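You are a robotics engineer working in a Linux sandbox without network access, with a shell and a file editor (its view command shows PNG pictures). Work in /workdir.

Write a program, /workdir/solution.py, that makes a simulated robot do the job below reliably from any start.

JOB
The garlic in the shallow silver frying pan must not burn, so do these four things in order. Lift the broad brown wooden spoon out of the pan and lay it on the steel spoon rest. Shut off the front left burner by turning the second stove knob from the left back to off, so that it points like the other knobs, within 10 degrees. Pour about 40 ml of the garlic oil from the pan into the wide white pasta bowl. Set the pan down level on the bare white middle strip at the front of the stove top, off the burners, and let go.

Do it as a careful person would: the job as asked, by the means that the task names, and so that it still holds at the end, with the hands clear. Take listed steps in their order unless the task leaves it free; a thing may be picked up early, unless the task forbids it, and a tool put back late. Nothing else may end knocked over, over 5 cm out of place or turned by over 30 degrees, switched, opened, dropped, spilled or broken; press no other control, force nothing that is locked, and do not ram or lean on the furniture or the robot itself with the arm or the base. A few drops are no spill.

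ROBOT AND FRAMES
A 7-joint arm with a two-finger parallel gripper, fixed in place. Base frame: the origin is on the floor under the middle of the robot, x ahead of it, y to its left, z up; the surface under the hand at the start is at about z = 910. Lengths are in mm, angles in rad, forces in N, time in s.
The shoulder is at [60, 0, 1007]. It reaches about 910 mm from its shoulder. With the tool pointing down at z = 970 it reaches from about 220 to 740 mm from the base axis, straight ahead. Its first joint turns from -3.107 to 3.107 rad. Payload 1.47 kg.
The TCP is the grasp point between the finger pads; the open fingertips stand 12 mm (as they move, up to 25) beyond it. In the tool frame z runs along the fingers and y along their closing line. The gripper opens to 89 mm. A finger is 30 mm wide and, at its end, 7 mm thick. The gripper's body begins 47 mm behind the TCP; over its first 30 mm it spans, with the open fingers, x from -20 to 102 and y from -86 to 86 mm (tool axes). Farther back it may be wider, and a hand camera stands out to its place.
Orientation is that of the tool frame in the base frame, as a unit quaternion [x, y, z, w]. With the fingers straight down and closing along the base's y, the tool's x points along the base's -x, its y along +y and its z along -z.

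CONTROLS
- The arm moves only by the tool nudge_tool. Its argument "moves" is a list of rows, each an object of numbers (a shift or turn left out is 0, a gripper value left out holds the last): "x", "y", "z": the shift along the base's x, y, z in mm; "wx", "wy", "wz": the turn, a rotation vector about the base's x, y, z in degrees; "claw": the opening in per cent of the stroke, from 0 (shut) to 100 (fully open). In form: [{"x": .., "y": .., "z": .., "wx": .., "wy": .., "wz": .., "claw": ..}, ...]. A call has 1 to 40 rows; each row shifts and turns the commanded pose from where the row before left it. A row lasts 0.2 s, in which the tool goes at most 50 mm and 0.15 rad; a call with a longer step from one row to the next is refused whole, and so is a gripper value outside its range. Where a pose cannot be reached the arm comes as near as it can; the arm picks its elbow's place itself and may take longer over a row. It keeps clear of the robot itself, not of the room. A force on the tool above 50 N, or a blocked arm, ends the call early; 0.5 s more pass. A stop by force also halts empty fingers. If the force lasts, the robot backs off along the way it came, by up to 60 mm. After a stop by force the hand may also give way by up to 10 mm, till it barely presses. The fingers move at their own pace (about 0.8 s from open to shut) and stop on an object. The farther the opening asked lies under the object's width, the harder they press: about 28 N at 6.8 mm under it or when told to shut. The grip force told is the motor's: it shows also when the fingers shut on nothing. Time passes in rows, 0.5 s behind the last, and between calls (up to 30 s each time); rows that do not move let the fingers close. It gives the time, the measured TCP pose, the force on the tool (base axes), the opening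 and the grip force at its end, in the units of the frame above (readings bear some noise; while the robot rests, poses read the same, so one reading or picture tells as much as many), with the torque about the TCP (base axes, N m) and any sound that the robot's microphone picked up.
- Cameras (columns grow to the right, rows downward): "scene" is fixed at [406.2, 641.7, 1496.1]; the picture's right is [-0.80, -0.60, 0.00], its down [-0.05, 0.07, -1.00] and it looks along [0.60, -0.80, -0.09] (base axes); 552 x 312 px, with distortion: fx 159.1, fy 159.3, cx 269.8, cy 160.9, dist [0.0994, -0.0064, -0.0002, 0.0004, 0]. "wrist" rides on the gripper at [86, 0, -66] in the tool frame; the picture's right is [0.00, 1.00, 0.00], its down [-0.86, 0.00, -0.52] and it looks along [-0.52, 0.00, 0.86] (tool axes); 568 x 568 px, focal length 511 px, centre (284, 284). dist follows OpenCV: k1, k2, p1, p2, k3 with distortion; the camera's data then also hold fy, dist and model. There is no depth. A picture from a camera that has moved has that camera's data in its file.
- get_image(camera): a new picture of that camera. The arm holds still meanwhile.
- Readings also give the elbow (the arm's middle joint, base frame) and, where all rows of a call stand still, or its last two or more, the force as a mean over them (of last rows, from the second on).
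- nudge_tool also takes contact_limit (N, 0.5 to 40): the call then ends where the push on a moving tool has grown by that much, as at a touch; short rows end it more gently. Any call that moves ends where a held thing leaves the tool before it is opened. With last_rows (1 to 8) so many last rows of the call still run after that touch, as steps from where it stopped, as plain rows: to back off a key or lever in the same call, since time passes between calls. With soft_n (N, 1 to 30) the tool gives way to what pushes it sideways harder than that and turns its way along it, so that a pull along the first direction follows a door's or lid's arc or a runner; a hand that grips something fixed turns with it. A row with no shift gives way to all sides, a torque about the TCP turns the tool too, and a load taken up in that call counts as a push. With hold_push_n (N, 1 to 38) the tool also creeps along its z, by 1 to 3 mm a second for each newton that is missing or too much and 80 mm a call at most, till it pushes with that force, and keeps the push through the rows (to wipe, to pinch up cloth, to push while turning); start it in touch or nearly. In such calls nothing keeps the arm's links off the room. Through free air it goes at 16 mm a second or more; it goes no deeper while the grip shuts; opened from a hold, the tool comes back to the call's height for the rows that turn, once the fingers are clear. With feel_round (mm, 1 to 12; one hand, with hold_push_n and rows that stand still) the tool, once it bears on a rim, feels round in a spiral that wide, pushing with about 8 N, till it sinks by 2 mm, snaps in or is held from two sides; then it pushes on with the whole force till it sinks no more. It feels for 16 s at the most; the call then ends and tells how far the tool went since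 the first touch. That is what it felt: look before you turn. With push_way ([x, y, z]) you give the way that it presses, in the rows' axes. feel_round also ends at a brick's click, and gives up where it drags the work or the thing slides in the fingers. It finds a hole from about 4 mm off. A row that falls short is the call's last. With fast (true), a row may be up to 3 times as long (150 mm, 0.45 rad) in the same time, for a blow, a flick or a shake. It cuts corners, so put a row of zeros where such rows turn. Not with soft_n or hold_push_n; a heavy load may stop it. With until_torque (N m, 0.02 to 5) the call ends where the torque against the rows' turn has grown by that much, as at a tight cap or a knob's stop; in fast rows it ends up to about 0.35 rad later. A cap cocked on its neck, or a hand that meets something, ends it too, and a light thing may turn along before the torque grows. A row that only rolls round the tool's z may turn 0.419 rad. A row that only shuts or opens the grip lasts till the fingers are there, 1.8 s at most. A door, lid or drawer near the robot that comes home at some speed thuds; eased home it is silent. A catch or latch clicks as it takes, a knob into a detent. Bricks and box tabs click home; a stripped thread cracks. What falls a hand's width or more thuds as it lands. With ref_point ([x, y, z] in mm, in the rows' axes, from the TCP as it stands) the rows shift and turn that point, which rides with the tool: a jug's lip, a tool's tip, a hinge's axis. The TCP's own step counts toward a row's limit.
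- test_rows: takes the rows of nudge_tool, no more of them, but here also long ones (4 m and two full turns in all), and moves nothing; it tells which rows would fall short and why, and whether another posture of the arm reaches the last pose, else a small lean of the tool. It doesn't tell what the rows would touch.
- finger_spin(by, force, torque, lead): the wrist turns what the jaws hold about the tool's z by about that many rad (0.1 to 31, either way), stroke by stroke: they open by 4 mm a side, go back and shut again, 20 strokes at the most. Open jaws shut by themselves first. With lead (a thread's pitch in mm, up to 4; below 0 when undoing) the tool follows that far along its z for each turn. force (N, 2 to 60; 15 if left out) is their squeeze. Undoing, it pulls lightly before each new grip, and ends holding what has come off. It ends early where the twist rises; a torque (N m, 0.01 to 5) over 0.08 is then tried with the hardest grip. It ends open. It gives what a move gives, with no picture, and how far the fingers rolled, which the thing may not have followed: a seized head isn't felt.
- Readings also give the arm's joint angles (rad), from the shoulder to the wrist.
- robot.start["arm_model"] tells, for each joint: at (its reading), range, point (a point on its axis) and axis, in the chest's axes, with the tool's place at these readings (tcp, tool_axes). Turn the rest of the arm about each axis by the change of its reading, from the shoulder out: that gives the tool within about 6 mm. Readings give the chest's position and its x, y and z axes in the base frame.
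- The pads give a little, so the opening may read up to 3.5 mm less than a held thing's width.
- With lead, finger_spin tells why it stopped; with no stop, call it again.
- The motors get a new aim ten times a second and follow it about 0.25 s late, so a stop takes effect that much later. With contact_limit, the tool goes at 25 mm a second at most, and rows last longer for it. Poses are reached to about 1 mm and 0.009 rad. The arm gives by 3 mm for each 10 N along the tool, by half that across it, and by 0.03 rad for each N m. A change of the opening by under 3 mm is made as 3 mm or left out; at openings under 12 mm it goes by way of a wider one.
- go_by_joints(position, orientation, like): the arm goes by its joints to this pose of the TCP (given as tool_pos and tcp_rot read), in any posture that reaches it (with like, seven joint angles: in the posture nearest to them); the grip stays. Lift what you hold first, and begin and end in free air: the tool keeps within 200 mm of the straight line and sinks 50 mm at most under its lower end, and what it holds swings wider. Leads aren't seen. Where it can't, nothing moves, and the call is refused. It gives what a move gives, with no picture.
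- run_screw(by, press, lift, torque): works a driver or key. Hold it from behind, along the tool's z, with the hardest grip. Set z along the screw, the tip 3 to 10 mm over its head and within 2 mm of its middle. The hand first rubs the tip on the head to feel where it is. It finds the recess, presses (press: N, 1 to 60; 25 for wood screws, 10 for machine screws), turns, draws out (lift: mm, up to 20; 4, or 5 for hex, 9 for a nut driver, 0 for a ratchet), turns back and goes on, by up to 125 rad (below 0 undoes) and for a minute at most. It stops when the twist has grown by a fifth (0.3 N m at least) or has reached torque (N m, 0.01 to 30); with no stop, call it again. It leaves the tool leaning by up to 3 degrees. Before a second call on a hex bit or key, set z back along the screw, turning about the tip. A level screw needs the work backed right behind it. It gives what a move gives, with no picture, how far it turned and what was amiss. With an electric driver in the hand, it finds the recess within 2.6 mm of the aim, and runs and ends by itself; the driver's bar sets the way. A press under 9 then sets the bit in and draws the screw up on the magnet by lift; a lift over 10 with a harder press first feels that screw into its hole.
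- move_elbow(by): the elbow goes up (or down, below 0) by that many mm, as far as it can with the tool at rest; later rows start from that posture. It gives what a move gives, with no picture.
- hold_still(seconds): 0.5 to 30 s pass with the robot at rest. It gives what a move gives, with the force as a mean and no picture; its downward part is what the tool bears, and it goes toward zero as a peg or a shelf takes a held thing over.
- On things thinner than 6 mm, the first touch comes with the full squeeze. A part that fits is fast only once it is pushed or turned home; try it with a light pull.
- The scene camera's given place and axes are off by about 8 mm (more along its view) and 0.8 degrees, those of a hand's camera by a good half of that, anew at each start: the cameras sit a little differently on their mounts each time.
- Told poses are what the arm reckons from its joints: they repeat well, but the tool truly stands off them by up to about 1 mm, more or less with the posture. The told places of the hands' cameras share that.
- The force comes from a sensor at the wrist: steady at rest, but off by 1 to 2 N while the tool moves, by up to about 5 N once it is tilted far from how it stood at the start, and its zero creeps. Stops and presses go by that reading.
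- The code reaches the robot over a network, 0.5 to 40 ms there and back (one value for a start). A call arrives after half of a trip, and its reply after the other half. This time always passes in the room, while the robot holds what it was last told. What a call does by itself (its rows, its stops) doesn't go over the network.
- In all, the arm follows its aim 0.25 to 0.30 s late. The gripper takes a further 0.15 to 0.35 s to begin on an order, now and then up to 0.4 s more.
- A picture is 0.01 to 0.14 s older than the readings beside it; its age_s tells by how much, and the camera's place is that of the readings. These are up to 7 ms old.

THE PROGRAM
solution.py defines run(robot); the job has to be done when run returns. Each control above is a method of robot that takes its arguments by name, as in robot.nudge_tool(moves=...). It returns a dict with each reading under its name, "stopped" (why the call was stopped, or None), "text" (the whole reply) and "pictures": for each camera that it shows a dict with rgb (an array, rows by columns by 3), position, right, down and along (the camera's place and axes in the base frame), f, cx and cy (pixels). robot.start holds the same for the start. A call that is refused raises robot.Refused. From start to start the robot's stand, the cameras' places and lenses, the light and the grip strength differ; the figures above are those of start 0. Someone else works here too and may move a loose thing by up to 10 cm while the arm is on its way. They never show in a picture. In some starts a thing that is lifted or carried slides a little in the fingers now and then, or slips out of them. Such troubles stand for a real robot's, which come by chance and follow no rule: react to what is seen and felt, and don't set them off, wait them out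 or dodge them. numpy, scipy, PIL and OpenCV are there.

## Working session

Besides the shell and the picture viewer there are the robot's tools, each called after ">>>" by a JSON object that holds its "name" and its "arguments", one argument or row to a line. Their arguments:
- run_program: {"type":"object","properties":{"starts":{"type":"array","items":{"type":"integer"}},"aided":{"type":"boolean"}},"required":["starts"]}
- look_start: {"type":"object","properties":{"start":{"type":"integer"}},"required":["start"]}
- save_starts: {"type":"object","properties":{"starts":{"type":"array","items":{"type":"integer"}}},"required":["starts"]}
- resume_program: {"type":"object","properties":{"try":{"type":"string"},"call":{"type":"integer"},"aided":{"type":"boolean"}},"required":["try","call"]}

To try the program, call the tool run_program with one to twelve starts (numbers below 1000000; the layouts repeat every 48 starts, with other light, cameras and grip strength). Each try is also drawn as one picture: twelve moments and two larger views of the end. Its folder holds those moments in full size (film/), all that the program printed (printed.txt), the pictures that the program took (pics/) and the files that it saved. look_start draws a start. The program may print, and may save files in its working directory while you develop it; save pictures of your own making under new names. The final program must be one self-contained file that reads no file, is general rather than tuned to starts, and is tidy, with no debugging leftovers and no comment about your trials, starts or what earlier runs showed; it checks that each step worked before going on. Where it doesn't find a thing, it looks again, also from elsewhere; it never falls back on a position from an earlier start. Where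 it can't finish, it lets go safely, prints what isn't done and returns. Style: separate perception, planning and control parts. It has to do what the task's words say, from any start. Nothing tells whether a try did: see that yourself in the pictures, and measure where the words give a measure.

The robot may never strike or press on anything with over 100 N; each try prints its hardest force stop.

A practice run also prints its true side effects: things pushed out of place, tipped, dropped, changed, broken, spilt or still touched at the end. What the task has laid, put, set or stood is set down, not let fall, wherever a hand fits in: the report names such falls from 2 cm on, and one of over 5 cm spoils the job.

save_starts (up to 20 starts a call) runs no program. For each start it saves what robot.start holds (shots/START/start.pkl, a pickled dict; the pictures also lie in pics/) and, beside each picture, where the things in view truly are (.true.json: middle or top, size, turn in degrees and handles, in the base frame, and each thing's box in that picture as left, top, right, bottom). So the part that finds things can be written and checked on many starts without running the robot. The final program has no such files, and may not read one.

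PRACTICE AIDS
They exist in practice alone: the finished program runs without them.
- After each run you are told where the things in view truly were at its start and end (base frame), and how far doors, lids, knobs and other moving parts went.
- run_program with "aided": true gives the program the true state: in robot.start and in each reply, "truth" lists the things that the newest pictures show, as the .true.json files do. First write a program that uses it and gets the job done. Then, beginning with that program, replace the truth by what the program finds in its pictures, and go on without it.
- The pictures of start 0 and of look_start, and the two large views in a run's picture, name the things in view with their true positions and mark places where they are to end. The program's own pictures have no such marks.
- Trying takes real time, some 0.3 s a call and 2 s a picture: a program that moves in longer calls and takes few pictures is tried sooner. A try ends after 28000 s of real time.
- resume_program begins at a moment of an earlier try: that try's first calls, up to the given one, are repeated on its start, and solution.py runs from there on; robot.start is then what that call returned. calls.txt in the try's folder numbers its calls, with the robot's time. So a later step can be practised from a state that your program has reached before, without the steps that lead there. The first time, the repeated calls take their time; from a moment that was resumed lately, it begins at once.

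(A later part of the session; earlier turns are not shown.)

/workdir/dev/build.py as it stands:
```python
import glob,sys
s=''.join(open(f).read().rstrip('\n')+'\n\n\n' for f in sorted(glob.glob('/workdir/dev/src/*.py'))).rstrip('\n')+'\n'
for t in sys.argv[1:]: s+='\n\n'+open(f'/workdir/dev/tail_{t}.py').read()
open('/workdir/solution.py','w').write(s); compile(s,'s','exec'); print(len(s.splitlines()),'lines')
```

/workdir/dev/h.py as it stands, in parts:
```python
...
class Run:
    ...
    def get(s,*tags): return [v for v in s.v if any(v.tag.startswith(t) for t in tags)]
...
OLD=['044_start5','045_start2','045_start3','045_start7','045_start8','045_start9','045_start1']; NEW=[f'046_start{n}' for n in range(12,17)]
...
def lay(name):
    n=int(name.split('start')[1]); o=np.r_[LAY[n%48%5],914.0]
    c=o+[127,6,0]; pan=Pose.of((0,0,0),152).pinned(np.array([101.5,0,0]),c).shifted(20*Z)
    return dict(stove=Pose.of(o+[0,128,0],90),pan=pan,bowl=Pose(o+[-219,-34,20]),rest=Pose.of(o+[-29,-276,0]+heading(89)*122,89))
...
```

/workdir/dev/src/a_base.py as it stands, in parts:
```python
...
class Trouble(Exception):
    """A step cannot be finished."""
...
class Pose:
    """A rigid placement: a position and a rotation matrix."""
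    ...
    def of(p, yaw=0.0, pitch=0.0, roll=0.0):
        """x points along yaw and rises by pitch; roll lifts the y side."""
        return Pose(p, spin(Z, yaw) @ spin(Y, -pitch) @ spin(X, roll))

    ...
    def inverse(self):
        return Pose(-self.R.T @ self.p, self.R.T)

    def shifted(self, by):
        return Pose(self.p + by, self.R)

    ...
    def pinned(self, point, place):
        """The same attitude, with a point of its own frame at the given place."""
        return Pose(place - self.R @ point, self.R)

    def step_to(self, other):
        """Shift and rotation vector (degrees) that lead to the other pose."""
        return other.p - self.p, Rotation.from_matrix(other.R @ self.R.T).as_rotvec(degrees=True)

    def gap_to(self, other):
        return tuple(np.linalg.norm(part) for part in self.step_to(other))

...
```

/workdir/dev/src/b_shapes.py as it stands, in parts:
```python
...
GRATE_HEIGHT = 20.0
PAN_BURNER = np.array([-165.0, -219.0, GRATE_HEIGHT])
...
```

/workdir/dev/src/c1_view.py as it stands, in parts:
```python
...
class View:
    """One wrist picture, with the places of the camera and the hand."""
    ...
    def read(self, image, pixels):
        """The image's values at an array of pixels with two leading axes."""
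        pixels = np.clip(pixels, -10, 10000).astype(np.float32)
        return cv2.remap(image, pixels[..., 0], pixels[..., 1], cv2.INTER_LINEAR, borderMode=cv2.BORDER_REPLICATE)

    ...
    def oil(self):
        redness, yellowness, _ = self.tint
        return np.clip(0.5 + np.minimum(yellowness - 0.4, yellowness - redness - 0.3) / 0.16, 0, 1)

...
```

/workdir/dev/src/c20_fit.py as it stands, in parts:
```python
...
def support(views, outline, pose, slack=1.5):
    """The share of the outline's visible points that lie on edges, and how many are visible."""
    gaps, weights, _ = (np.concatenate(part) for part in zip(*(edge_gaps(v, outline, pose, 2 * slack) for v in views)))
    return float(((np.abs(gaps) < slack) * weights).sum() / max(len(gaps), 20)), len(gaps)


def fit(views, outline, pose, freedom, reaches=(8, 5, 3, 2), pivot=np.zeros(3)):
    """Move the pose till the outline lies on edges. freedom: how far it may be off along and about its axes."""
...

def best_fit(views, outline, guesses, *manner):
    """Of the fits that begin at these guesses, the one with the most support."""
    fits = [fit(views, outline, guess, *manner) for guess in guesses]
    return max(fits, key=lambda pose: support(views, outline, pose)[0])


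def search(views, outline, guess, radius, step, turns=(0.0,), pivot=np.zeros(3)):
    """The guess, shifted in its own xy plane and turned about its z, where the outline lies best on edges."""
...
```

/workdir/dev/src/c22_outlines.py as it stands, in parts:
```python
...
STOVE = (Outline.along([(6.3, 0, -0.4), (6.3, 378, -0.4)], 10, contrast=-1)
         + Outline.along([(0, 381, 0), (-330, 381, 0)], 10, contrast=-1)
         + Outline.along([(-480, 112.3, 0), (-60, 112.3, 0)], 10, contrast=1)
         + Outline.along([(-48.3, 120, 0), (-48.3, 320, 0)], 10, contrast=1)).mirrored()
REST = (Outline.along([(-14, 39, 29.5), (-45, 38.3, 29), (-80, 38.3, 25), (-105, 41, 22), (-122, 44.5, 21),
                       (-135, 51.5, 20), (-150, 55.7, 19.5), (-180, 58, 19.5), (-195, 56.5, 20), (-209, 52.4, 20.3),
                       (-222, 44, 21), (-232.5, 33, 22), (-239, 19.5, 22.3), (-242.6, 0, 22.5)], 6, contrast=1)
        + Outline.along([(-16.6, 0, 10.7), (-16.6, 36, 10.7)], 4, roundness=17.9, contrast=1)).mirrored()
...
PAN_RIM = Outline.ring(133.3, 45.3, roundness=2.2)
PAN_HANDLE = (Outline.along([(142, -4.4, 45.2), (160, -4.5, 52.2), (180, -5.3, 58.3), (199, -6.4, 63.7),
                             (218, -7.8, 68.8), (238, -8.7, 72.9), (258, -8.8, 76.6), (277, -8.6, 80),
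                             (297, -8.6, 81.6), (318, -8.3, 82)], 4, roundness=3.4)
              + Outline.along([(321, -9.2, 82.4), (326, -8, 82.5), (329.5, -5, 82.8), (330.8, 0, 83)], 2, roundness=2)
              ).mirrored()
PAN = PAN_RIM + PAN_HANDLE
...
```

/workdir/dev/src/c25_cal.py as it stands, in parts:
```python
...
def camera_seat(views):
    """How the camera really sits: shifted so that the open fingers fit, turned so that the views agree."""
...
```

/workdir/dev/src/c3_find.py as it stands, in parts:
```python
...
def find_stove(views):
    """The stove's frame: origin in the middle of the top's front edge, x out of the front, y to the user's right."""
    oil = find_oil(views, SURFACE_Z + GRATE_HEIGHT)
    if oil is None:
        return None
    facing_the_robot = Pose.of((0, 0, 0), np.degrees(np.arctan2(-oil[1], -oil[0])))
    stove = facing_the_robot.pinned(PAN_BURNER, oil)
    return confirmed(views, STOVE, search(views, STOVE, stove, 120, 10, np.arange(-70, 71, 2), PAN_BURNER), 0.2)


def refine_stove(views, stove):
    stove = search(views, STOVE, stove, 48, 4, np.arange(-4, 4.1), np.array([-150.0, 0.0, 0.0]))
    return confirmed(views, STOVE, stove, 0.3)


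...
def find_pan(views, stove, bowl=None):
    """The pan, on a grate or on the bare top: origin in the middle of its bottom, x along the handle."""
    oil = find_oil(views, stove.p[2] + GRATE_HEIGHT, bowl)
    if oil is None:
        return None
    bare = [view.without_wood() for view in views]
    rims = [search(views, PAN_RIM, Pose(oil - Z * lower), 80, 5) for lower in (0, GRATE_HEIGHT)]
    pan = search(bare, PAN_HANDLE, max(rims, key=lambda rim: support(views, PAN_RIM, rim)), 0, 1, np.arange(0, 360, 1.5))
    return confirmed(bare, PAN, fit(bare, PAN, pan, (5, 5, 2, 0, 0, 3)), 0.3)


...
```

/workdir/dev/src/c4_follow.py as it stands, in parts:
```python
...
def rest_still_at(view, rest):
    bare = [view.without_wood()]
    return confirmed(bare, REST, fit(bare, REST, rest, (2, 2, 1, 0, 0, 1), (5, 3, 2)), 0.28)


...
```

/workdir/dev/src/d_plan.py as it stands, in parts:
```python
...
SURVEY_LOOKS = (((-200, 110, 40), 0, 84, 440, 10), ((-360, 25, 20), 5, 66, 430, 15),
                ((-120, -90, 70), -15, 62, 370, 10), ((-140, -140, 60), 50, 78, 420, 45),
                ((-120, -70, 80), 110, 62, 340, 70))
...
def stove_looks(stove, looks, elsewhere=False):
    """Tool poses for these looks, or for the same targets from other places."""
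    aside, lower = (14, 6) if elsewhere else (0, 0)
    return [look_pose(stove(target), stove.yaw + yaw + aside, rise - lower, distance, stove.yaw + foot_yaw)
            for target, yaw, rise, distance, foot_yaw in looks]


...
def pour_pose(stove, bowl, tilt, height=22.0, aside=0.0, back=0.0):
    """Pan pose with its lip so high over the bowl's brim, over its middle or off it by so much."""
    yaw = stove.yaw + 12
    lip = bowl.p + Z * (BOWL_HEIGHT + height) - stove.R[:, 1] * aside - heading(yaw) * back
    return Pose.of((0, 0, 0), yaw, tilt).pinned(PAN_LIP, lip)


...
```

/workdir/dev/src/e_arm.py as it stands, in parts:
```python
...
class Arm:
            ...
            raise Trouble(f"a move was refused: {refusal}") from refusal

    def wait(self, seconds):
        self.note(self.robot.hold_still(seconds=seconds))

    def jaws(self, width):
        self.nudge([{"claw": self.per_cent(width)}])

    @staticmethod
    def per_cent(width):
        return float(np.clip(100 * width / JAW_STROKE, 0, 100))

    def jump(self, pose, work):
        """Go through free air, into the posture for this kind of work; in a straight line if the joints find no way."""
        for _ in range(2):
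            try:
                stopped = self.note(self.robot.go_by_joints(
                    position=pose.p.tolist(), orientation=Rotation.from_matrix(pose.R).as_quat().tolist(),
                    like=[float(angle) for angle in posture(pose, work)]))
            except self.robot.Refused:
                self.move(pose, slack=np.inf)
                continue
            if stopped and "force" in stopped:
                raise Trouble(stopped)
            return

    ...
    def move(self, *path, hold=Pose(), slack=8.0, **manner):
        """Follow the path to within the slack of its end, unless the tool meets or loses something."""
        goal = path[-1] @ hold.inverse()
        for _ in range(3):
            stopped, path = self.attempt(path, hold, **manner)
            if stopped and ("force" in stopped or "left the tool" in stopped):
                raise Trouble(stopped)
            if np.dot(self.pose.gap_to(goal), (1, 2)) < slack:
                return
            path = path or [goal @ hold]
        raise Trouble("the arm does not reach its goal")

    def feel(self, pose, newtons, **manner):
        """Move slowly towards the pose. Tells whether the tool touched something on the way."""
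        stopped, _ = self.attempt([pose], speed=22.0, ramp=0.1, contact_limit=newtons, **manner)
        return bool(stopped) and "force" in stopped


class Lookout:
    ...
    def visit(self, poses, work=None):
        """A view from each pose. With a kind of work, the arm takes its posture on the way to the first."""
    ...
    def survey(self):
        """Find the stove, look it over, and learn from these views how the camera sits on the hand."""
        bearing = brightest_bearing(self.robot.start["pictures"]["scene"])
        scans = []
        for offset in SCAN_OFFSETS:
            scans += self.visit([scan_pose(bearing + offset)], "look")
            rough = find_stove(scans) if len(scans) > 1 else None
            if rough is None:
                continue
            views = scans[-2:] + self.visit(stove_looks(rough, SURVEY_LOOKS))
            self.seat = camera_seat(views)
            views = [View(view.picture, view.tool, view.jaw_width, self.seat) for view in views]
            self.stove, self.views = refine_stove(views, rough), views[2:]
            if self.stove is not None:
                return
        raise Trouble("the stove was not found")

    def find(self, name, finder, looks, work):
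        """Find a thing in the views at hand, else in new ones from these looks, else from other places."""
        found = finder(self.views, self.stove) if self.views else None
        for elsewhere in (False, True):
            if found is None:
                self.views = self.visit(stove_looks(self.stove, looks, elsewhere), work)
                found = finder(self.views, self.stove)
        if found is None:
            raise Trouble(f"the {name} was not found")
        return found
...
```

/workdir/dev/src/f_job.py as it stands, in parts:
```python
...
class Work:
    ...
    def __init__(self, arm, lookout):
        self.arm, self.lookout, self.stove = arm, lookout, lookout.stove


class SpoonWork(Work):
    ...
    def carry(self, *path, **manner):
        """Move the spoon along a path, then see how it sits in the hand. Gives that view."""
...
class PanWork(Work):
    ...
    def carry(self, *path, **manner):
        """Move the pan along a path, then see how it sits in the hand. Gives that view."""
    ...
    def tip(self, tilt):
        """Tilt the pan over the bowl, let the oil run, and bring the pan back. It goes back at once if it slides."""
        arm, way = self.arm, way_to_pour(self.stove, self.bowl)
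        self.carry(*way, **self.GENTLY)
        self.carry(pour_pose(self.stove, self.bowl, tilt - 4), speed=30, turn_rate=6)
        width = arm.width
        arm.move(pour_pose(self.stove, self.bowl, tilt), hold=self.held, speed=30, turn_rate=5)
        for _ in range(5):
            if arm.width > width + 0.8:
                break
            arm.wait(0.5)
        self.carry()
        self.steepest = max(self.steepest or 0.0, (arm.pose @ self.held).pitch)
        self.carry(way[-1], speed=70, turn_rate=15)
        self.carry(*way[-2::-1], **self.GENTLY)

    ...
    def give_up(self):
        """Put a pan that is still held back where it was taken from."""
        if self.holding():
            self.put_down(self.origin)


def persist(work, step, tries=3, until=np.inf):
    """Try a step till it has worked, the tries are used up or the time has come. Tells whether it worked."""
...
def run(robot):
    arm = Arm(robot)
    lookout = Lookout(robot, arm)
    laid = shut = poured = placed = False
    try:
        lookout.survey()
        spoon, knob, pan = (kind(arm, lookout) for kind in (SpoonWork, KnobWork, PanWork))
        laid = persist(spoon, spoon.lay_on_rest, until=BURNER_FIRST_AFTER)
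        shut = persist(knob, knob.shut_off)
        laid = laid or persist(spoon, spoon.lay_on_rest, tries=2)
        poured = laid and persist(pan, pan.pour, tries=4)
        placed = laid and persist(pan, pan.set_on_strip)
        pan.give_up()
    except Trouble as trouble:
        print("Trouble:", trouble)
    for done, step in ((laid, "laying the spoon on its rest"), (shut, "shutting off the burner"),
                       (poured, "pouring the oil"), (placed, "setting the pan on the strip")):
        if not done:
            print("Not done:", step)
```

View /tmp/m.png

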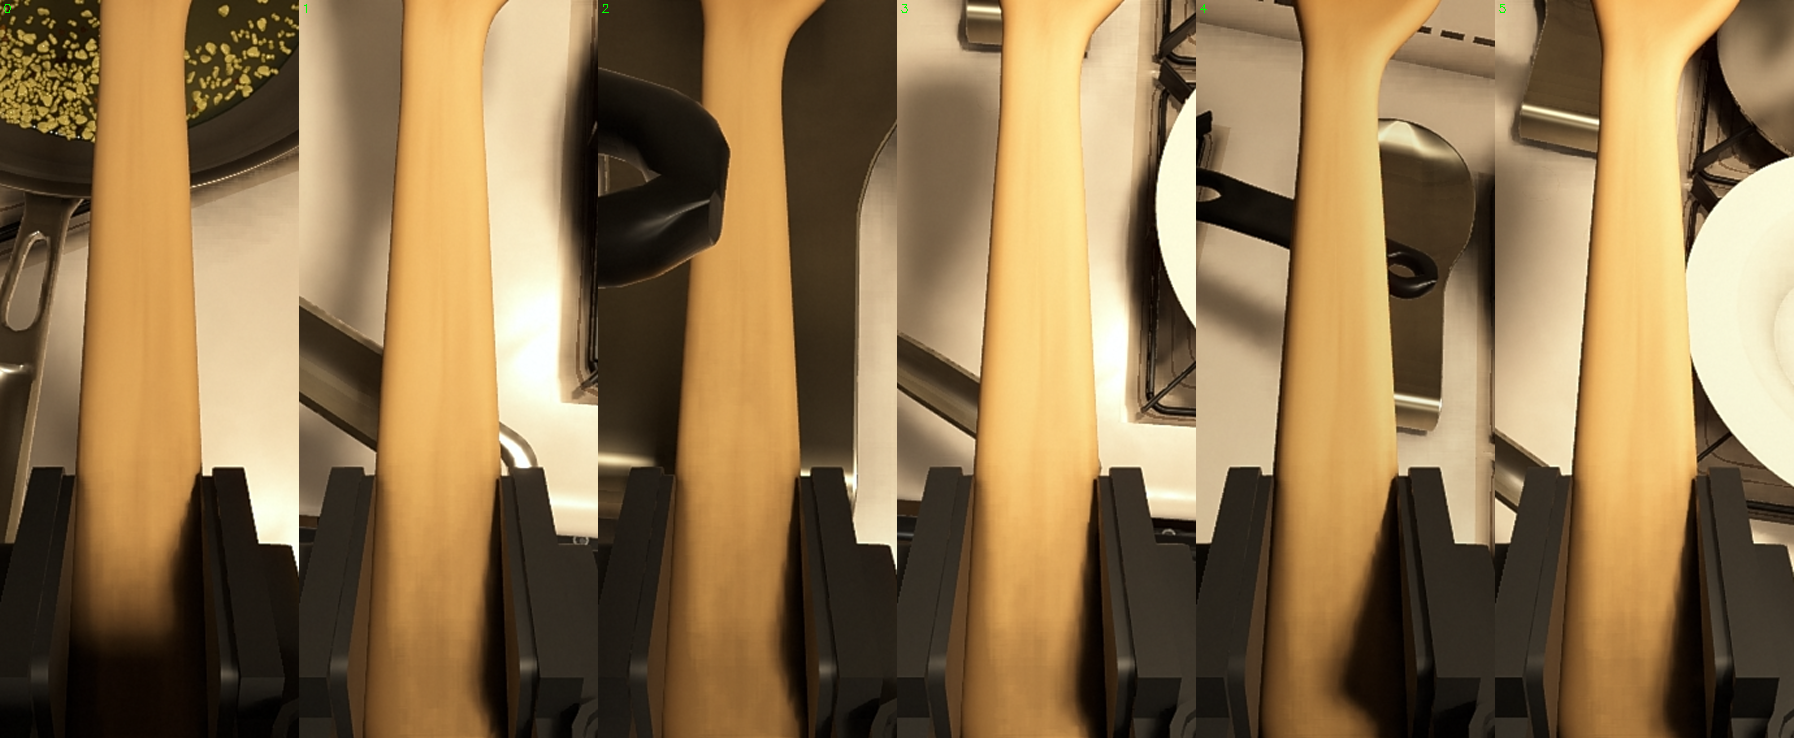

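```bash
cd /workdir/dev; cp -r src src_048; python3 - <<'E'
def sub(f,a,b):
    s=open('src/'+f).read(); assert s.count(a)==1,(f,a,s.count(a)); open('src/'+f,'w').write(s.replace(a,b))
sub('c20_fit.py','''def best_fit(views, outline, guesses, *manner):
    """Of the fits that begin at these guesses, the one with the most support."""
    fits = [fit(views, outline, guess, *manner) for guess in guesses]
    return max(fits, key=lambda pose: support(views, outline, pose)[0])
''','''def best_of(views, outline, poses):
    return max(poses, key=lambda pose: support(views, outline, pose)[0])


def best_fit(views, outline, guesses, *manner):
    """Of the fits that begin at these guesses, the one with the most support."""
    return best_of(views, outline, [fit(views, outline, guess, *manner) for guess in guesses])
''')
sub('c3_find.py','''    facing_the_robot = Pose.of((0, 0, 0), np.degrees(np.arctan2(-oil[1], -oil[0])))
    stove = facing_the_robot.pinned(PAN_BURNER, oil)
    return confirmed(views, STOVE, search(views, STOVE, stove, 120, 10, np.arange(-70, 71, 2), PAN_BURNER), 0.2)
''','''    facing_the_robot = Pose.of((0, 0, 0), np.degrees(np.arctan2(-oil[1], -oil[0])))
    under_the_pan = facing_the_robot.pinned(PAN_BURNER, search(views, PAN_RIM, Pose(oil), 80, 5).p)
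    fits = [search(views, STOVE, under_the_pan, radius, step, np.arange(-70, 71, 2), PAN_BURNER)
            for radius, step in ((20, 4), (120, 10))]
    return confirmed(views, STOVE, best_of(views, STOVE, fits), 0.22)
''')
sub('c3_find.py','''    stove = search(views, STOVE, stove, 48, 4, np.arange(-4, 4.1), np.array([-150.0, 0.0, 0.0]))
    return confirmed(views, STOVE, stove, 0.3)''','''    stove = search(views, STOVE, stove, 130, 5, np.arange(-4, 4.1), np.array([-150.0, 0.0, 0.0]))
    return confirmed(views, STOVE, stove, 0.38)''')
sub('c3_find.py','''    rims = [search(views, PAN_RIM, Pose(oil - Z * lower), 80, 5) for lower in (0, GRATE_HEIGHT)]
    pan = search(bare, PAN_HANDLE, max(rims, key=lambda rim: support(views, PAN_RIM, rim)), 0, 1, np.arange(0, 360, 1.5))
    return confirmed(bare, PAN, fit(bare, PAN, pan, (5, 5, 2, 0, 0, 3)), 0.3)''','''    rim, lean = search(views, PAN_RIM, Pose.of(oil, stove.yaw), 80, 5), 0
    if abs(stove.inverse()(rim.p)[1]) < 70:
        rim, lean = search(views, PAN_RIM, rim.shifted(-GRATE_HEIGHT * Z), 30, 5), 2
    pan = search(bare, PAN_HANDLE, rim, 0, 1, np.arange(-30, 111, 1.5))
    return confirmed(bare, PAN, fit(bare, PAN, pan, (5, 5, 2, lean, lean, 3)), 0.55)''')
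sub('c4_follow.py','''    return confirmed(bare, REST, fit(bare, REST, rest, (2, 2, 1, 0, 0, 1), (5, 3, 2)), 0.28)''',
'''    guesses = [rest @ Pose((along, aside, 0)) for along in (-4, 0, 4) for aside in (-4, 0, 4)]
    return confirmed(bare, REST, best_fit(bare, REST, guesses, (2, 2, 1, 0, 0, 1), (5, 3, 2)), 0.3)''')
sub('e_arm.py','''            if stopped and "force" in stopped:
                raise Trouble(stopped)
            return''','''            self.heed(stopped)
            return''')
sub('e_arm.py','''            if stopped and ("force" in stopped or "left the tool" in stopped):
                raise Trouble(stopped)
''','''            self.heed(stopped)
''')
sub('e_arm.py','''    def wait(self, seconds):''','''    @staticmethod
    def heed(stopped):
        """Give up the step if a move ended because the arm met or lost something."""
        if stopped and any(sign in stopped for sign in ("force", "blocked", "left the tool")):
            raise Trouble(stopped)

    def wait(self, seconds):''')
sub('e_arm.py','''        return bool(stopped) and "force" in stopped''','''        return bool(stopped) and ("force" in stopped or "blocked" in stopped)''')
sub('e_arm.py','''            rough = find_stove(scans) if len(scans) > 1 else None
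            if rough is None:
                continue
            views = scans[-2:] + self.visit(stove_looks(rough, SURVEY_LOOKS))
            self.seat = camera_seat(views)
            views = [View(view.picture, view.tool, view.jaw_width, self.seat) for view in views]
            self.stove, self.views = refine_stove(views, rough), views[2:]
            if self.stove is not None:
                return
        raise Trouble("the stove was not found")
''','''            rough = find_stove(scans) if len(scans) > 1 else None
            if rough is not None and self.look_over(rough, scans[-2:]):
                return
        raise Trouble("the stove was not found")

    def look_over(self, rough, scans):
        """Tells whether the stove is there. If it stands well off the rough place, it is looked over once more."""
        for _ in range(2):
            views = scans + self.visit(stove_looks(rough, SURVEY_LOOKS))
            seat = camera_seat(views)
            views = [View(view.picture, view.tool, view.jaw_width, seat) for view in views]
            stove = refine_stove(views, rough)
            if stove is None:
                break
            if stove.gap_to(rough)[0] < 50:
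                self.seat, self.stove, self.views = seat, stove, views[len(scans):]
                return True
            rough = stove
        return False
''')
sub('f_job.py','''        self.arm, self.lookout, self.stove = arm, lookout, lookout.stove
''','''        self.arm, self.lookout = arm, lookout

    @property
    def stove(self):
        return self.lookout.stove
''')
sub('f_job.py','''        self.carry(pour_pose(self.stove, self.bowl, tilt - 4), speed=30, turn_rate=6)
''','''        for short in (5, 1.5):
            self.carry(pour_pose(self.stove, self.bowl, tilt - short), speed=30, turn_rate=6)
''')
sub('f_job.py','''        shut = persist(knob, knob.shut_off)
''','''        shut = persist(knob, knob.shut_off, tries=2)
        if not shut:
            lookout.survey()
            shut = persist(knob, knob.shut_off)
''')
sub('f_job.py','''        poured = laid and persist(pan, pan.pour, tries=4)
        placed = laid and persist(pan, pan.set_on_strip)
        pan.give_up()
''','''        if laid and shut:
            poured = persist(pan, pan.pour, tries=4)
            placed = persist(pan, pan.set_on_strip)
            pan.give_up()
''')
E
cat > t20.py <<'E'
from h import *
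LOG=[]; _c=confirmed
def confirmed(v,o,p,l):
    LOG.append(support(v,o,p)[0]); return _c(v,o,p,l)
def err(p,t):
    if p is None: return 'None %.2f'%(LOG[-1],)
    s,r=t.step_to(p); return '%s %.1f %.2f'%(s,r[2],LOG[-1])
def tm(f,*a):
    t=time.process_time(); r=f(*a); T.append('%.1f'%(time.process_time()-t)); return r
for n in (sys.argv[1:] or ['048_start101','048_start100']+NEW+OLD[:6]):
    R=Run(n); T=[]; S=[v for v in R.v if v.tag[:4] in('scan','surv') or v.tag.endswith(('survey','look_over'))]; L=lay(n)
    raw=[View(w.picture,w.tool,89,Pose()) for w in S[:2]]
    s0=tm(find_stove,raw); print(n,'stove0',err(s0,L['stove']),end=' ')
    s1=tm(refine_stove,S,s0 or L['stove']); print('stove',err(s1,L['stove']),end=' ')
    print(' pan',err(tm(find_pan,S[2:],s1),L['pan']),end=' ')
    V=R.get('pan0','pan1')+[w for w in R.v if w.tag=='bowl'] or (R.v[24:27] if '101' in n else R.v[16:19])
    print(' pan2',err(tm(find_pan,V,s1),L['pan']),*T)
E
python3 t20.py
```

```text
Traceback (most recent call last):
  File "/workdir/dev/t20.py", line 13, in <module>
    s0=tm(find_stove,raw); print(n,'stove0',err(s0,L['stove']),end=' ')
                                            ~~~^^^^^^^^^^^^^^^
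  File "/workdir/dev/t20.py", line 7, in err
    s,r=t.step_to(p); return '%s %.1f %.2f'%(s,r[2],LOG[-1])
                                                    ~~~^^^^
IndexError: list index out of range
```

```bash
cd /workdir/dev; sed -i 's/^def err(p,t):/import h; h.confirmed=confirmed\ndef err(p,t):/' t20.py; python3 t20.py
```

```text
048_start101 stove0 [4.5 6.4 0. ] -0.2 0.54 stove [1.  4.1 0. ] 0.3 0.58  pan [ 1.4  3.8 -0.4] 0.2 0.78  pan2 [-4.1 -1.4 -0.3] -3.6 0.69 0.6 1.0 0.4 0.3
048_start100 stove0 [17.4  4.1  0. ] 0.5 0.54 stove [0.4 0.7 0. ] -0.0 0.64  pan [ 0.  -0.5  0. ] -0.2 0.88  pan2 [-0.  -0.9  0.5] -0.3 0.84 0.5 0.9 0.4 0.3
046_start12 stove0 [10.2  7.8  0. ] -0.4 0.47 stove [1.2 1.4 0. ] 0.1 0.49  pan [ 1.7  0.5 -1.3] 0.0 0.84  pan2 [ 1.6  1.9 -0.8] 0.7 0.80 0.6 0.9 0.4 0.3
046_start13 stove0 [10.   0.9  0. ] -0.7 0.55 stove [0.4 1.1 0. ] -0.2 0.54  pan [-0.6 -0.5  2.3] -0.3 0.86  pan2 [-1.1 -1.   1.5] -0.6 0.80 0.6 0.9 0.3 0.3
046_start14 stove0 [3.9 2.8 0. ] -0.0 0.64 stove [ 0.6 -0.3  0. ] -0.2 0.60  pan [-0.9 -2.   0.2] -0.4 0.85  pan2 [-0.8 -1.8  0.7] -0.4 0.78 0.5 0.9 0.3 0.3
046_start15 stove0 [ 6.5 -0.6  0. ] -0.4 0.33 stove [-0.8  2.5  0. ] -0.5 0.44  pan [-2.2  0.1 -1.6] -0.6 0.81  pan2 [-2.3  2.7 -0.6] 1.6 0.77 0.5 0.9 0.3 0.3
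046_start16 stove0 [-2.4  4.8  0. ] -0.2 0.62 stove [-1.2  0.5  0. ] -0.0 0.64  pan [-1.2 -0.4  0.3] -0.1 0.85  pan2 [-1.4 -0.6  0.2] -0.1 0.83 0.6 0.9 0.3 0.3
044_start5 stove0 [1.5 5.6 0. ] -0.2 0.53 stove [ 1.  -0.4  0. ] -0.2 0.56  pan [-0.4 -2.6  1. ] -0.5 0.88  pan2 [-1.1 -1.   0.2] 0.4 0.85 0.6 0.9 0.3 0.3
045_start2 stove0 [17.4  5.4  0. ] 0.2 0.64 stove [1.4 0.1 0. ] 0.6 0.58  pan [3.5 1.5 0. ] 0.6 0.74  pan2 [ 3.4 -0.1  1.4] 0.4 0.88 0.6 0.9 0.4 0.3
045_start3 stove0 [ 0.5 -0.5  0. ] -0.1 0.73 stove [-1.  -0.4  0. ] -0.1 0.68  pan [-1.  -1.7 -0. ] -0.3 0.87  pan2 [-0.6 -1.7 -0.3] -0.3 0.87 0.6 0.9 0.3 0.3
045_start7 stove0 [10.8 -4.7  0. ] -1.5 0.43 stove [1.7 0.3 0. ] -0.0 0.65  pan [ 1.3 -0.9 -0.3] -0.2 0.86  pan2 [ 11.7 -12.9   0.1] -4.0 0.83 0.5 0.9 0.3 0.3
045_start8 stove0 [-9.3  4.9  0. ] -0.4 0.58 stove [-1.3  0.3  0. ] -0.2 0.66  pan [-1.9 -1.3 -0.1] -0.4 0.91  pan2 [-2.4 -1.5 -0.6] -0.5 0.88 0.6 0.9 0.3 0.3
045_start9 stove0 [-0.2  0.5  0. ] -0.2 0.72 stove [0.2 1.9 0. ] -0.0 0.66  pan [-0.4  0.6 -0.2] -0.3 0.88  pan2 [-0.3  0.3 -0.6] -0.3 0.85 0.6 0.9 0.3 0.3
```

```bash
cd /workdir/dev; python3 build.py log
```

```text
1387 lines
```

>>> {"name": "run_program", "arguments": {
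  "starts": [101,102,103,104,105,106],
  "aided": true
}}

```text
start 101: the program ran to its end; ended at 187 s after 124 calls; force stops 0; side effects: none; picture: runs/049_start101/film.png
truly, at the start (base frame, mm): wooden spoon middle [369.0, -452.0, 985.0], turned 147.0 degrees; spoon rest middle [252.0, -711.0, 930.0], turned -91.0 degrees; front left burner knob middle [485.0, -303.0, 838.0], turned to 90.0 degrees (shut 0.0, open 165.0); frying pan middle [408.0, -429.0, 978.0], turned 152.0 degrees; pasta bowl middle [62.0, -469.0, 956.0], turned 180.0 degrees; stove middle strip top [281.0, -435.0, 914.0], turned 180.0 degrees
truly, at the end (base frame, mm): wooden spoon middle [247.0, -698.0, 944.0], turned 94.0 degrees; spoon rest middle [252.0, -711.0, 930.0], turned -91.0 degrees; front left burner knob middle [485.0, -303.0, 838.0], turned to -0.0 degrees (shut 0.0, open 165.0); frying pan middle [234.0, -324.0, 958.0], turned 122.0 degrees; pasta bowl middle [62.0, -469.0, 956.0], turned -180.0 degrees; stove middle strip top [281.0, -435.0, 914.0], turned 180.0 degrees; burner grate middle [501.0, -472.0, 922.0], turned 180.0 degrees; oven knob middle [283.0, -303.0, 838.0], turned to 0.0 degrees (shut 0.0, open 265.0); burner grate middle [62.0, -472.0, 922.0], turned -180.0 degrees
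truly, parts that move: front left burner knob turns from 0 (shut) to 165 (open) degrees: 90 at the start, -0 to 90.9 on the way, -0 at the end; oven knob turns from 0 (shut) to 265 (open) degrees: 0 at the start, 0 to 0 on the way, 0 at the end; back left burner knob turns from 0 (shut) to 165 (open) degrees: 0 at the start, 0 to 0 on the way, 0 at the end; front right burner knob turns from 0 (shut) to 165 (open) degrees: 0 at the start, 0 to 0 on the way, 0 at the end; oven door turns from 0 (shut) to 88 (open) degrees: -0 at the start, -0 to -0 on the way, -0 at the end; back right burner knob turns from 0 (shut) to 165 (open) degrees: 0 at the start, 0 to 0 on the way, 0 at the end
Done: the spoon lies on its rest
Done: the knob points -1 degrees from off
Done: the bowl holds about 38 ml
Done: the pan stands on the strip

start 102: the program ran to its end; ended at 189 s after 128 calls; force stops 0; side effects: none; picture: runs/049_start102/film.png
truly, at the start (base frame, mm): wooden spoon middle [369.0, -552.0, 985.0], turned 147.0 degrees; spoon rest middle [252.0, -811.0, 930.0], turned -91.0 degrees; front left burner knob middle [485.0, -403.0, 838.0], turned to 90.0 degrees (shut 0.0, open 165.0); frying pan middle [408.0, -529.0, 978.0], turned 152.0 degrees; pasta bowl middle [62.0, -569.0, 956.0], turned 180.0 degrees; stove middle strip top [281.0, -535.0, 914.0], turned 180.0 degrees; hood light knob middle [50.0, -521.0, 1655.0], turned to 90.0 degrees (shut 0.0, open 90.0); burner grate middle [62.0, -573.0, 922.0], turned 180.0 degrees
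truly, at the end (base frame, mm): wooden spoon middle [241.0, -803.0, 944.0], turned 94.0 degrees; spoon rest middle [252.0, -811.0, 930.0], turned -91.0 degrees; front left burner knob middle [485.0, -403.0, 838.0], turned to -0.0 degrees (shut 0.0, open 165.0); frying pan middle [230.0, -427.0, 958.0], turned 122.0 degrees; pasta bowl middle [62.0, -569.0, 956.0], turned 180.0 degrees; stove middle strip top [281.0, -535.0, 914.0], turned 180.0 degrees; burner grate middle [500.0, -573.0, 922.0], turned 180.0 degrees; oven knob middle [283.0, -403.0, 838.0], turned to 0.0 degrees (shut 0.0, open 265.0); burner grate middle [62.0, -573.0, 922.0], turned 180.0 degrees
truly, parts that move: front left burner knob turns from 0 (shut) to 165 (open) degrees: 90 at the start, -0 to 92 on the way, -0 at the end; hood light knob turns from 0 (shut) to 90 (open) degrees: 90 at the start, 90 to 90 on the way, 90 at the end; oven knob turns from 0 (shut) to 265 (open) degrees: 0 at the start, 0 to 0 on the way, 0 at the end; back left burner knob turns from 0 (shut) to 165 (open) degrees: 0 at the start, 0 to 0 on the way, 0 at the end; front right burner knob turns from 0 (shut) to 165 (open) degrees: 0 at the start, 0 to 0 on the way, 0 at the end; back right burner knob turns from 0 (shut) to 165 (open) degrees: 0 at the start, 0 to 0 on the way, 0 at the end; oven door turns from 0 (shut) to 88 (open) degrees: -0 at the start, -0 to -0 on the way, -0 at the end
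Done: the spoon lies on its rest
Done: the knob points -1 degrees from off
Done: the bowl holds about 44 ml
Done: the pan stands on the strip

start 103: the program ran to its end; ended at 185 s after 124 calls; force stops 0; side effects: none; picture: runs/049_start103/film.png
truly, at the start (base frame, mm): wooden spoon middle [419.0, -452.0, 985.0], turned 147.0 degrees; spoon rest middle [302.0, -711.0, 930.0], turned -91.0 degrees; front left burner knob middle [535.0, -303.0, 838.0], turned to 90.0 degrees (shut 0.0, open 165.0); frying pan middle [458.0, -429.0, 978.0], turned 152.0 degrees; pasta bowl middle [112.0, -469.0, 956.0], turned 180.0 degrees; stove middle strip top [331.0, -435.0, 914.0], turned 180.0 degrees; burner grate middle [112.0, -473.0, 922.0], turned 180.0 degrees; hood light knob middle [100.0, -421.0, 1655.0], turned to 90.0 degrees (shut 0.0, open 90.0); front right burner knob middle [131.0, -303.0, 838.0], turned to 0.0 degrees (shut 0.0, open 165.0)
truly, at the end (base frame, mm): wooden spoon middle [290.0, -705.0, 944.0], turned 95.0 degrees; spoon rest middle [302.0, -711.0, 930.0], turned -91.0 degrees; front left burner knob middle [535.0, -303.0, 838.0], turned to -0.0 degrees (shut 0.0, open 165.0); frying pan middle [281.0, -327.0, 958.0], turned 121.0 degrees; pasta bowl middle [112.0, -469.0, 956.0], turned 180.0 degrees; stove middle strip top [331.0, -435.0, 914.0], turned 180.0 degrees; burner grate middle [550.0, -473.0, 922.0], turned 180.0 degrees; oven knob middle [333.0, -303.0, 838.0], turned to 0.0 degrees (shut 0.0, open 265.0); burner grate middle [112.0, -473.0, 922.0], turned 180.0 degrees
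truly, parts that move: front left burner knob turns from 0 (shut) to 165 (open) degrees: 90 at the start, -0 to 92 on the way, -0 at the end; hood light knob turns from 0 (shut) to 90 (open) degrees: 90 at the start, 90 to 90 on the way, 90 at the end; front right burner knob turns from 0 (shut) to 165 (open) degrees: 0 at the start, 0 to 0 on the way, 0 at the end; oven knob turns from 0 (shut) to 265 (open) degrees: 0 at the start, 0 to 0 on the way, 0 at the end; back left burner knob turns from 0 (shut) to 165 (open) degrees: 0 at the start, 0 to 0 on the way, 0 at the end; oven door turns from 0 (shut) to 88 (open) degrees: -0 at the start, -0 to -0 on the way, -0 at the end; back right burner knob turns from 0 (shut) to 165 (open) degrees: 0 at the start, 0 to 0 on the way, 0 at the end
Done: the spoon lies on its rest
Done: the knob points 2 degrees from off
Done: the bowl holds about 39 ml
Done: the pan stands on the strip

start 104: the program ran to its end; ended at 182 s after 124 calls; force stops 0; side effects: none; picture: runs/049_start104/film.png
truly, at the start (base frame, mm): wooden spoon middle [469.0, -502.0, 985.0], turned 147.0 degrees; spoon rest middle [352.0, -761.0, 930.0], turned -91.0 degrees; front left burner knob middle [585.0, -353.0, 838.0], turned to 90.0 degrees (shut 0.0, open 165.0); frying pan middle [508.0, -479.0, 978.0], turned 152.0 degrees; pasta bowl middle [162.0, -519.0, 956.0], turned 180.0 degrees; stove middle strip top [381.0, -485.0, 914.0], turned 180.0 degrees
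truly, at the end (base frame, mm): wooden spoon middle [337.0, -755.0, 944.0], turned 93.0 degrees; spoon rest middle [352.0, -761.0, 930.0], turned -91.0 degrees; front left burner knob middle [585.0, -353.0, 838.0], turned to -0.0 degrees (shut 0.0, open 165.0); frying pan middle [329.0, -374.0, 958.0], turned 123.0 degrees; pasta bowl middle [162.0, -519.0, 956.0], turned 180.0 degrees; stove middle strip top [381.0, -485.0, 914.0], turned 180.0 degrees; burner grate middle [600.0, -522.0, 922.0], turned 180.0 degrees; oven knob middle [383.0, -353.0, 838.0], turned to 0.0 degrees (shut 0.0, open 265.0); burner grate middle [162.0, -522.0, 922.0], turned -180.0 degrees
truly, parts that move: front left burner knob turns from 0 (shut) to 165 (open) degrees: 90 at the start, -0 to 90 on the way, -0 at the end; oven knob turns from 0 (shut) to 265 (open) degrees: 0 at the start, 0 to 0 on the way, 0 at the end; back left burner knob turns from 0 (shut) to 165 (open) degrees: 0 at the start, 0 to 0 on the way, 0 at the end; front right burner knob turns from 0 (shut) to 165 (open) degrees: 0 at the start, 0 to 0 on the way, 0 at the end; back right burner knob turns from 0 (shut) to 165 (open) degrees: 0 at the start, 0 to 0 on the way, 0 at the end; oven door turns from 0 (shut) to 88 (open) degrees: -0 at the start, -0 to -0 on the way, -0 at the end
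Done: the spoon lies on its rest
Done: the knob points 1 degrees from off
Done: the bowl holds about 45 ml
Done: the pan stands on the strip

start 105: the program ran to its end; ended at 242 s after 178 calls; force stops 0; side effects: none; picture: runs/049_start105/film.png
truly, at the start (base frame, mm): wooden spoon middle [419.0, -502.0, 985.0], turned 147.0 degrees; spoon rest middle [302.0, -761.0, 930.0], turned -91.0 degrees; front left burner knob middle [535.0, -353.0, 838.0], turned to 90.0 degrees (shut 0.0, open 165.0); frying pan middle [458.0, -479.0, 978.0], turned 152.0 degrees; pasta bowl middle [112.0, -519.0, 956.0], turned 180.0 degrees; stove middle strip top [331.0, -485.0, 914.0], turned 180.0 degrees
truly, at the end (base frame, mm): wooden spoon middle [289.0, -752.0, 944.0], turned 94.0 degrees; spoon rest middle [302.0, -761.0, 930.0], turned -91.0 degrees; front left burner knob middle [535.0, -353.0, 838.0], turned to -0.0 degrees (shut 0.0, open 165.0); frying pan middle [277.0, -373.0, 958.0], turned 120.0 degrees; pasta bowl middle [112.0, -519.0, 956.0], turned -180.0 degrees; back left burner knob middle [635.0, -353.0, 838.0], turned to 0.0 degrees (shut 0.0, open 165.0); oven knob middle [333.0, -353.0, 838.0], turned to 0.0 degrees (shut 0.0, open 265.0); burner grate middle [550.0, -523.0, 922.0], turned 180.0 degrees; front right burner knob middle [131.0, -353.0, 838.0], turned to 0.0 degrees (shut 0.0, open 165.0)
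truly, parts that move: front left burner knob turns from 0 (shut) to 165 (open) degrees: 90 at the start, -0 to 91.5 on the way, -0 at the end; oven knob turns from 0 (shut) to 265 (open) degrees: 0 at the start, 0 to 0 on the way, 0 at the end; back left burner knob turns from 0 (shut) to 165 (open) degrees: 0 at the start, 0 to 0 on the way, 0 at the end; front right burner knob turns from 0 (shut) to 165 (open) degrees: 0 at the start, 0 to 0 on the way, 0 at the end; back right burner knob turns from 0 (shut) to 165 (open) degrees: 0 at the start, 0 to 0 on the way, 0 at the end; oven door turns from 0 (shut) to 88 (open) degrees: -0 at the start, -0 to -0 on the way, -0 at the end
Done: the spoon lies on its rest
Done: the knob points 1 degrees from off
Done: the bowl holds about 41 ml
Trouble: the pan does not stand level between the grates
Trouble: the arm does not reach its goal
Trouble: the arm does not reach its goal
Not done: setting the pan on the strip

start 106: the program ran to its end; ended at 179 s after 124 calls; force stops 0; side effects: none; picture: runs/049_start106/film.png
truly, at the start (base frame, mm): wooden spoon middle [369.0, -452.0, 985.0], turned 147.0 degrees; spoon rest middle [252.0, -711.0, 930.0], turned -91.0 degrees; front left burner knob middle [485.0, -303.0, 838.0], turned to 90.0 degrees (shut 0.0, open 165.0); frying pan middle [408.0, -429.0, 978.0], turned 152.0 degrees; pasta bowl middle [62.0, -469.0, 956.0], turned 180.0 degrees; stove middle strip top [281.0, -435.0, 914.0], turned 180.0 degrees; burner grate middle [62.0, -473.0, 922.0], turned 180.0 degrees; oven knob middle [283.0, -303.0, 838.0], turned to 0.0 degrees (shut 0.0, open 265.0); front right burner knob middle [81.0, -303.0, 838.0], turned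 to 0.0 degrees (shut 0.0, open 165.0); stock pot lid middle [62.0, -699.0, 1094.0], turned -90.0 degrees
truly, at the end (base frame, mm): wooden spoon middle [240.0, -708.0, 944.0], turned 94.0 degrees; spoon rest middle [252.0, -711.0, 930.0], turned -91.0 degrees; front left burner knob middle [485.0, -303.0, 838.0], turned to -0.0 degrees (shut 0.0, open 165.0); frying pan middle [230.0, -324.0, 958.0], turned 119.0 degrees; pasta bowl middle [62.0, -469.0, 956.0], turned 180.0 degrees; stove middle strip top [281.0, -435.0, 914.0], turned 180.0 degrees; burner grate middle [500.0, -473.0, 922.0], turned 180.0 degrees; oven knob middle [283.0, -303.0, 838.0], turned to 0.0 degrees (shut 0.0, open 265.0); burner grate middle [62.0, -473.0, 922.0], turned 180.0 degrees
truly, parts that move: front left burner knob turns from 0 (shut) to 165 (open) degrees: 90 at the start, -0 to 91.9 on the way, -0 at the end; oven knob turns from 0 (shut) to 265 (open) degrees: 0 at the start, 0 to 0 on the way, 0 at the end; front right burner knob turns from 0 (shut) to 165 (open) degrees: 0 at the start, 0 to 0 on the way, 0 at the end; back left burner knob turns from 0 (shut) to 165 (open) degrees: 0 at the start, 0 to 0 on the way, 0 at the end; oven door turns from 0 (shut) to 88 (open) degrees: -0 at the start, -0 to -0 on the way, -0 at the end; back right burner knob turns from 0 (shut) to 165 (open) degrees: 0 at the start, 0 to 0 on the way, 0 at the end
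Done: the spoon lies on its rest
Done: the knob points 1 degrees from off
Done: the bowl holds about 42 ml
Done: the pan stands on the strip
```

```bash
cd /workdir; tail -22 runs/049_start105/log.txt | cut -c1-170; for r in runs/049_*; do echo $r; grep -E "oil_in|next_tilt|pan_near|SLID|REFUSED|SOUND| NO " $r/log.txt | sed 's/np.float64//g' | cut -c1-110; done
```

```text
149.1 #34 pan_in_hand PAN_FROM_THE_SIDE 0.73/0.45 166 OK [  81.9 -386.4 1049.9] 101.7 38.5 38.5 w 40.0 fz -10.5
151.4 #35 pan_in_hand PAN_FROM_THE_SIDE 0.75/0.45 167 OK [  82.4 -379.7 1026. ] 101.8 26.3 26.3 w 40.0 fz -10.3
157.1 #36 pan_in_hand PAN_FROM_THE_SIDE 0.77/0.45 155 OK [ 351.6 -483.4 1017.7] 109.6 0.4 0.5 w 40.7 fz -9.9
160.0 #37 pan_in_hand PAN_FROM_THE_SIDE 0.81/0.45 118 OK [ 404.6 -510.1  983.2] 125.5 0.3 1.1 w 42.8 fz -9.5
160.0 #37 find_bowl BOWL 0.60/0.30 118 OK [ 106.1 -520.9  934. ] 0.0 0.0 0.0 w 42.8 fz -9.5
160.0 oil_in_bowl 40.9 []
163.2 #38 pan_in_hand PAN_FROM_THE_SIDE 0.80/0.45 118 OK [ 367.7 -461.5  941.5] 120.6 -1.3 4.2 w 42.8 fz -9.7
166.2 #39 pan_in_hand PAN_FROM_THE_SIDE 0.85/0.45 95 OK [ 339.2 -463.7  922.9] 119.8 -2.0 3.2 w 44.6 fz -8.8
168.0 #40 pan_in_hand PAN_FROM_THE_SIDE 0.79/0.45 97 OK [ 332.  -462.7  918.5] 120.9 0.0 0.1 w 44.6 fz -9.2
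169.2 STOP stopped in row 3: the force on the tool changed by as much as was aske [ 1.4 -1.5 -8.5]
185.2 #42 pan_near PAN 0.79/0.40 331 OK [ 324.8 -460.9  912.8] 123.5 1.2 1.3 w 88.9 fz 0.4
189.9 #45 find_bowl BOWL 0.93/0.30 140 OK [ 110.7 -518.1  934. ] 0.0 0.0 0.0 w 88.9 fz 0.8
203.4 #51 find_pan PAN 0.82/0.55 292 OK [ 325.8 -460.4  913.1] 161.3 -0.1 0.8 w 88.9 fz 0.8
203.4 REFUSED it found no way there; nothing moved
206.2 REFUSED it found no way there; nothing moved
208.5 #52 pan_still_at PAN_FROM_THE_SIDE 0.51/0.40 218 OK [ 325.9 -464.3  914. ] 160.7 -0.1 0.8 w 52.9 fz 0.6
222.4 #55 find_bowl BOWL 0.94/0.30 140 OK [ 110.2 -518.6  934. ] 0.0 0.0 0.0 w 88.9 fz 0.5
229.3 #58 find_pan PAN 0.68/0.55 291 OK [ 324.5 -455.7  913.3] 71.8 1.6 2.0 w 88.9 fz 0.6
229.3 REFUSED it found no way there; nothing moved
232.8 REFUSED it found no way there; nothing moved
234.9 #59 pan_still_at PAN_FROM_THE_SIDE 0.49/0.40 218 OK [ 326.4 -459.3  913.2] 72.4 1.6 2.0 w 52.9 fz -0.2
242.4 joints [-1.4 -1.4 -1.2  0.4 -2.2  0.1 -1.2] [0.2 1.2 0.8 3.2 0.9 2.4 2.7]
runs/049_start101
103.3 oil_in_bowl 0.0 []
103.3 next_tilt 36.8 []
132.7 oil_in_bowl 22.5 []
132.7 next_tilt 39.7 [(36.584990677484306), (22.53999999999973)]
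162.4 oil_in_bowl 37.7 []
187.3 #42 pan_near PAN 0.83/0.40 333 OK [ 286.2 -406.3  911.7] 127.1 0.5 1.1 w 89.0 fz 0.0
runs/049_start102
0.0 REFUSED it found no way there; nothing moved
105.2 oil_in_bowl 0.0 []
105.2 next_tilt 36.8 []
134.4 oil_in_bowl 25.3 []
134.4 next_tilt 39.1 [(36.46978861045754), (25.299999999999738)]
163.9 oil_in_bowl 43.7 []
189.3 #43 pan_near PAN 0.76/0.40 341 OK [ 283.4 -513.3  913.6] 121.0 -0.0 0.5 w 88.8 fz -0.2
runs/049_start103
102.4 oil_in_bowl 0.0 []
102.4 next_tilt 36.8 []
132.0 oil_in_bowl 22.1 []
132.0 next_tilt 39.2 [(35.90020672686522), (22.07999999999974)]
161.4 oil_in_bowl 38.6 []
184.7 #42 pan_near PAN 0.78/0.40 343 OK [ 332.4 -415.1  913.3] 125.8 -0.4 0.7 w 88.3 fz -0.1
runs/049_start104
100.6 oil_in_bowl 0.0 []
100.6 next_tilt 36.8 []
129.7 oil_in_bowl 29.0 []
129.7 next_tilt 39.1 [(37.17652765048254), (28.979999999999723)]
158.6 oil_in_bowl 44.6 []
182.2 #42 pan_near PAN 0.67/0.40 343 OK [ 379.3 -464.7  911.9] 120.3 1.3 1.3 w 88.8 fz 0.2
runs/049_start105
99.9 oil_in_bowl 0.0 []
99.9 next_tilt 36.8 []
130.2 oil_in_bowl 27.6 []
130.2 next_tilt 38.7 [(36.40256432522993), (27.59999999999972)]
160.0 oil_in_bowl 40.9 []
185.2 #42 pan_near PAN 0.79/0.40 331 OK [ 324.8 -460.9  912.8] 123.5 1.2 1.3 w 88.9 fz 0.4
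203.4 REFUSED it found no way there; nothing moved
206.2 REFUSED it found no way there; nothing moved
229.3 REFUSED it found no way there; nothing moved
232.8 REFUSED it found no way there; nothing moved
runs/049_start106
32.1 SPOON SLID [  3.  -1. -40.]
96.4 oil_in_bowl 0.0 []
96.4 next_tilt 36.8 []
126.0 oil_in_bowl 23.9 []
126.0 next_tilt 39.6 [(36.720589798891616), (23.91999999999973)]
155.1 oil_in_bowl 42.3 []
158.1 #38 pan_in_hand PAN_FROM_THE_SIDE 0.39/0.45 119 NO [ 314.9 -409.2  941.4] 121.7 -1.4 5.3 w 36.8 fz -10.0
179.2 #42 pan_near PAN 0.77/0.40 324 OK [ 279.3 -413.3  914.1] 123.4 -0.3 0.5 w 88.8 fz -0.2
```

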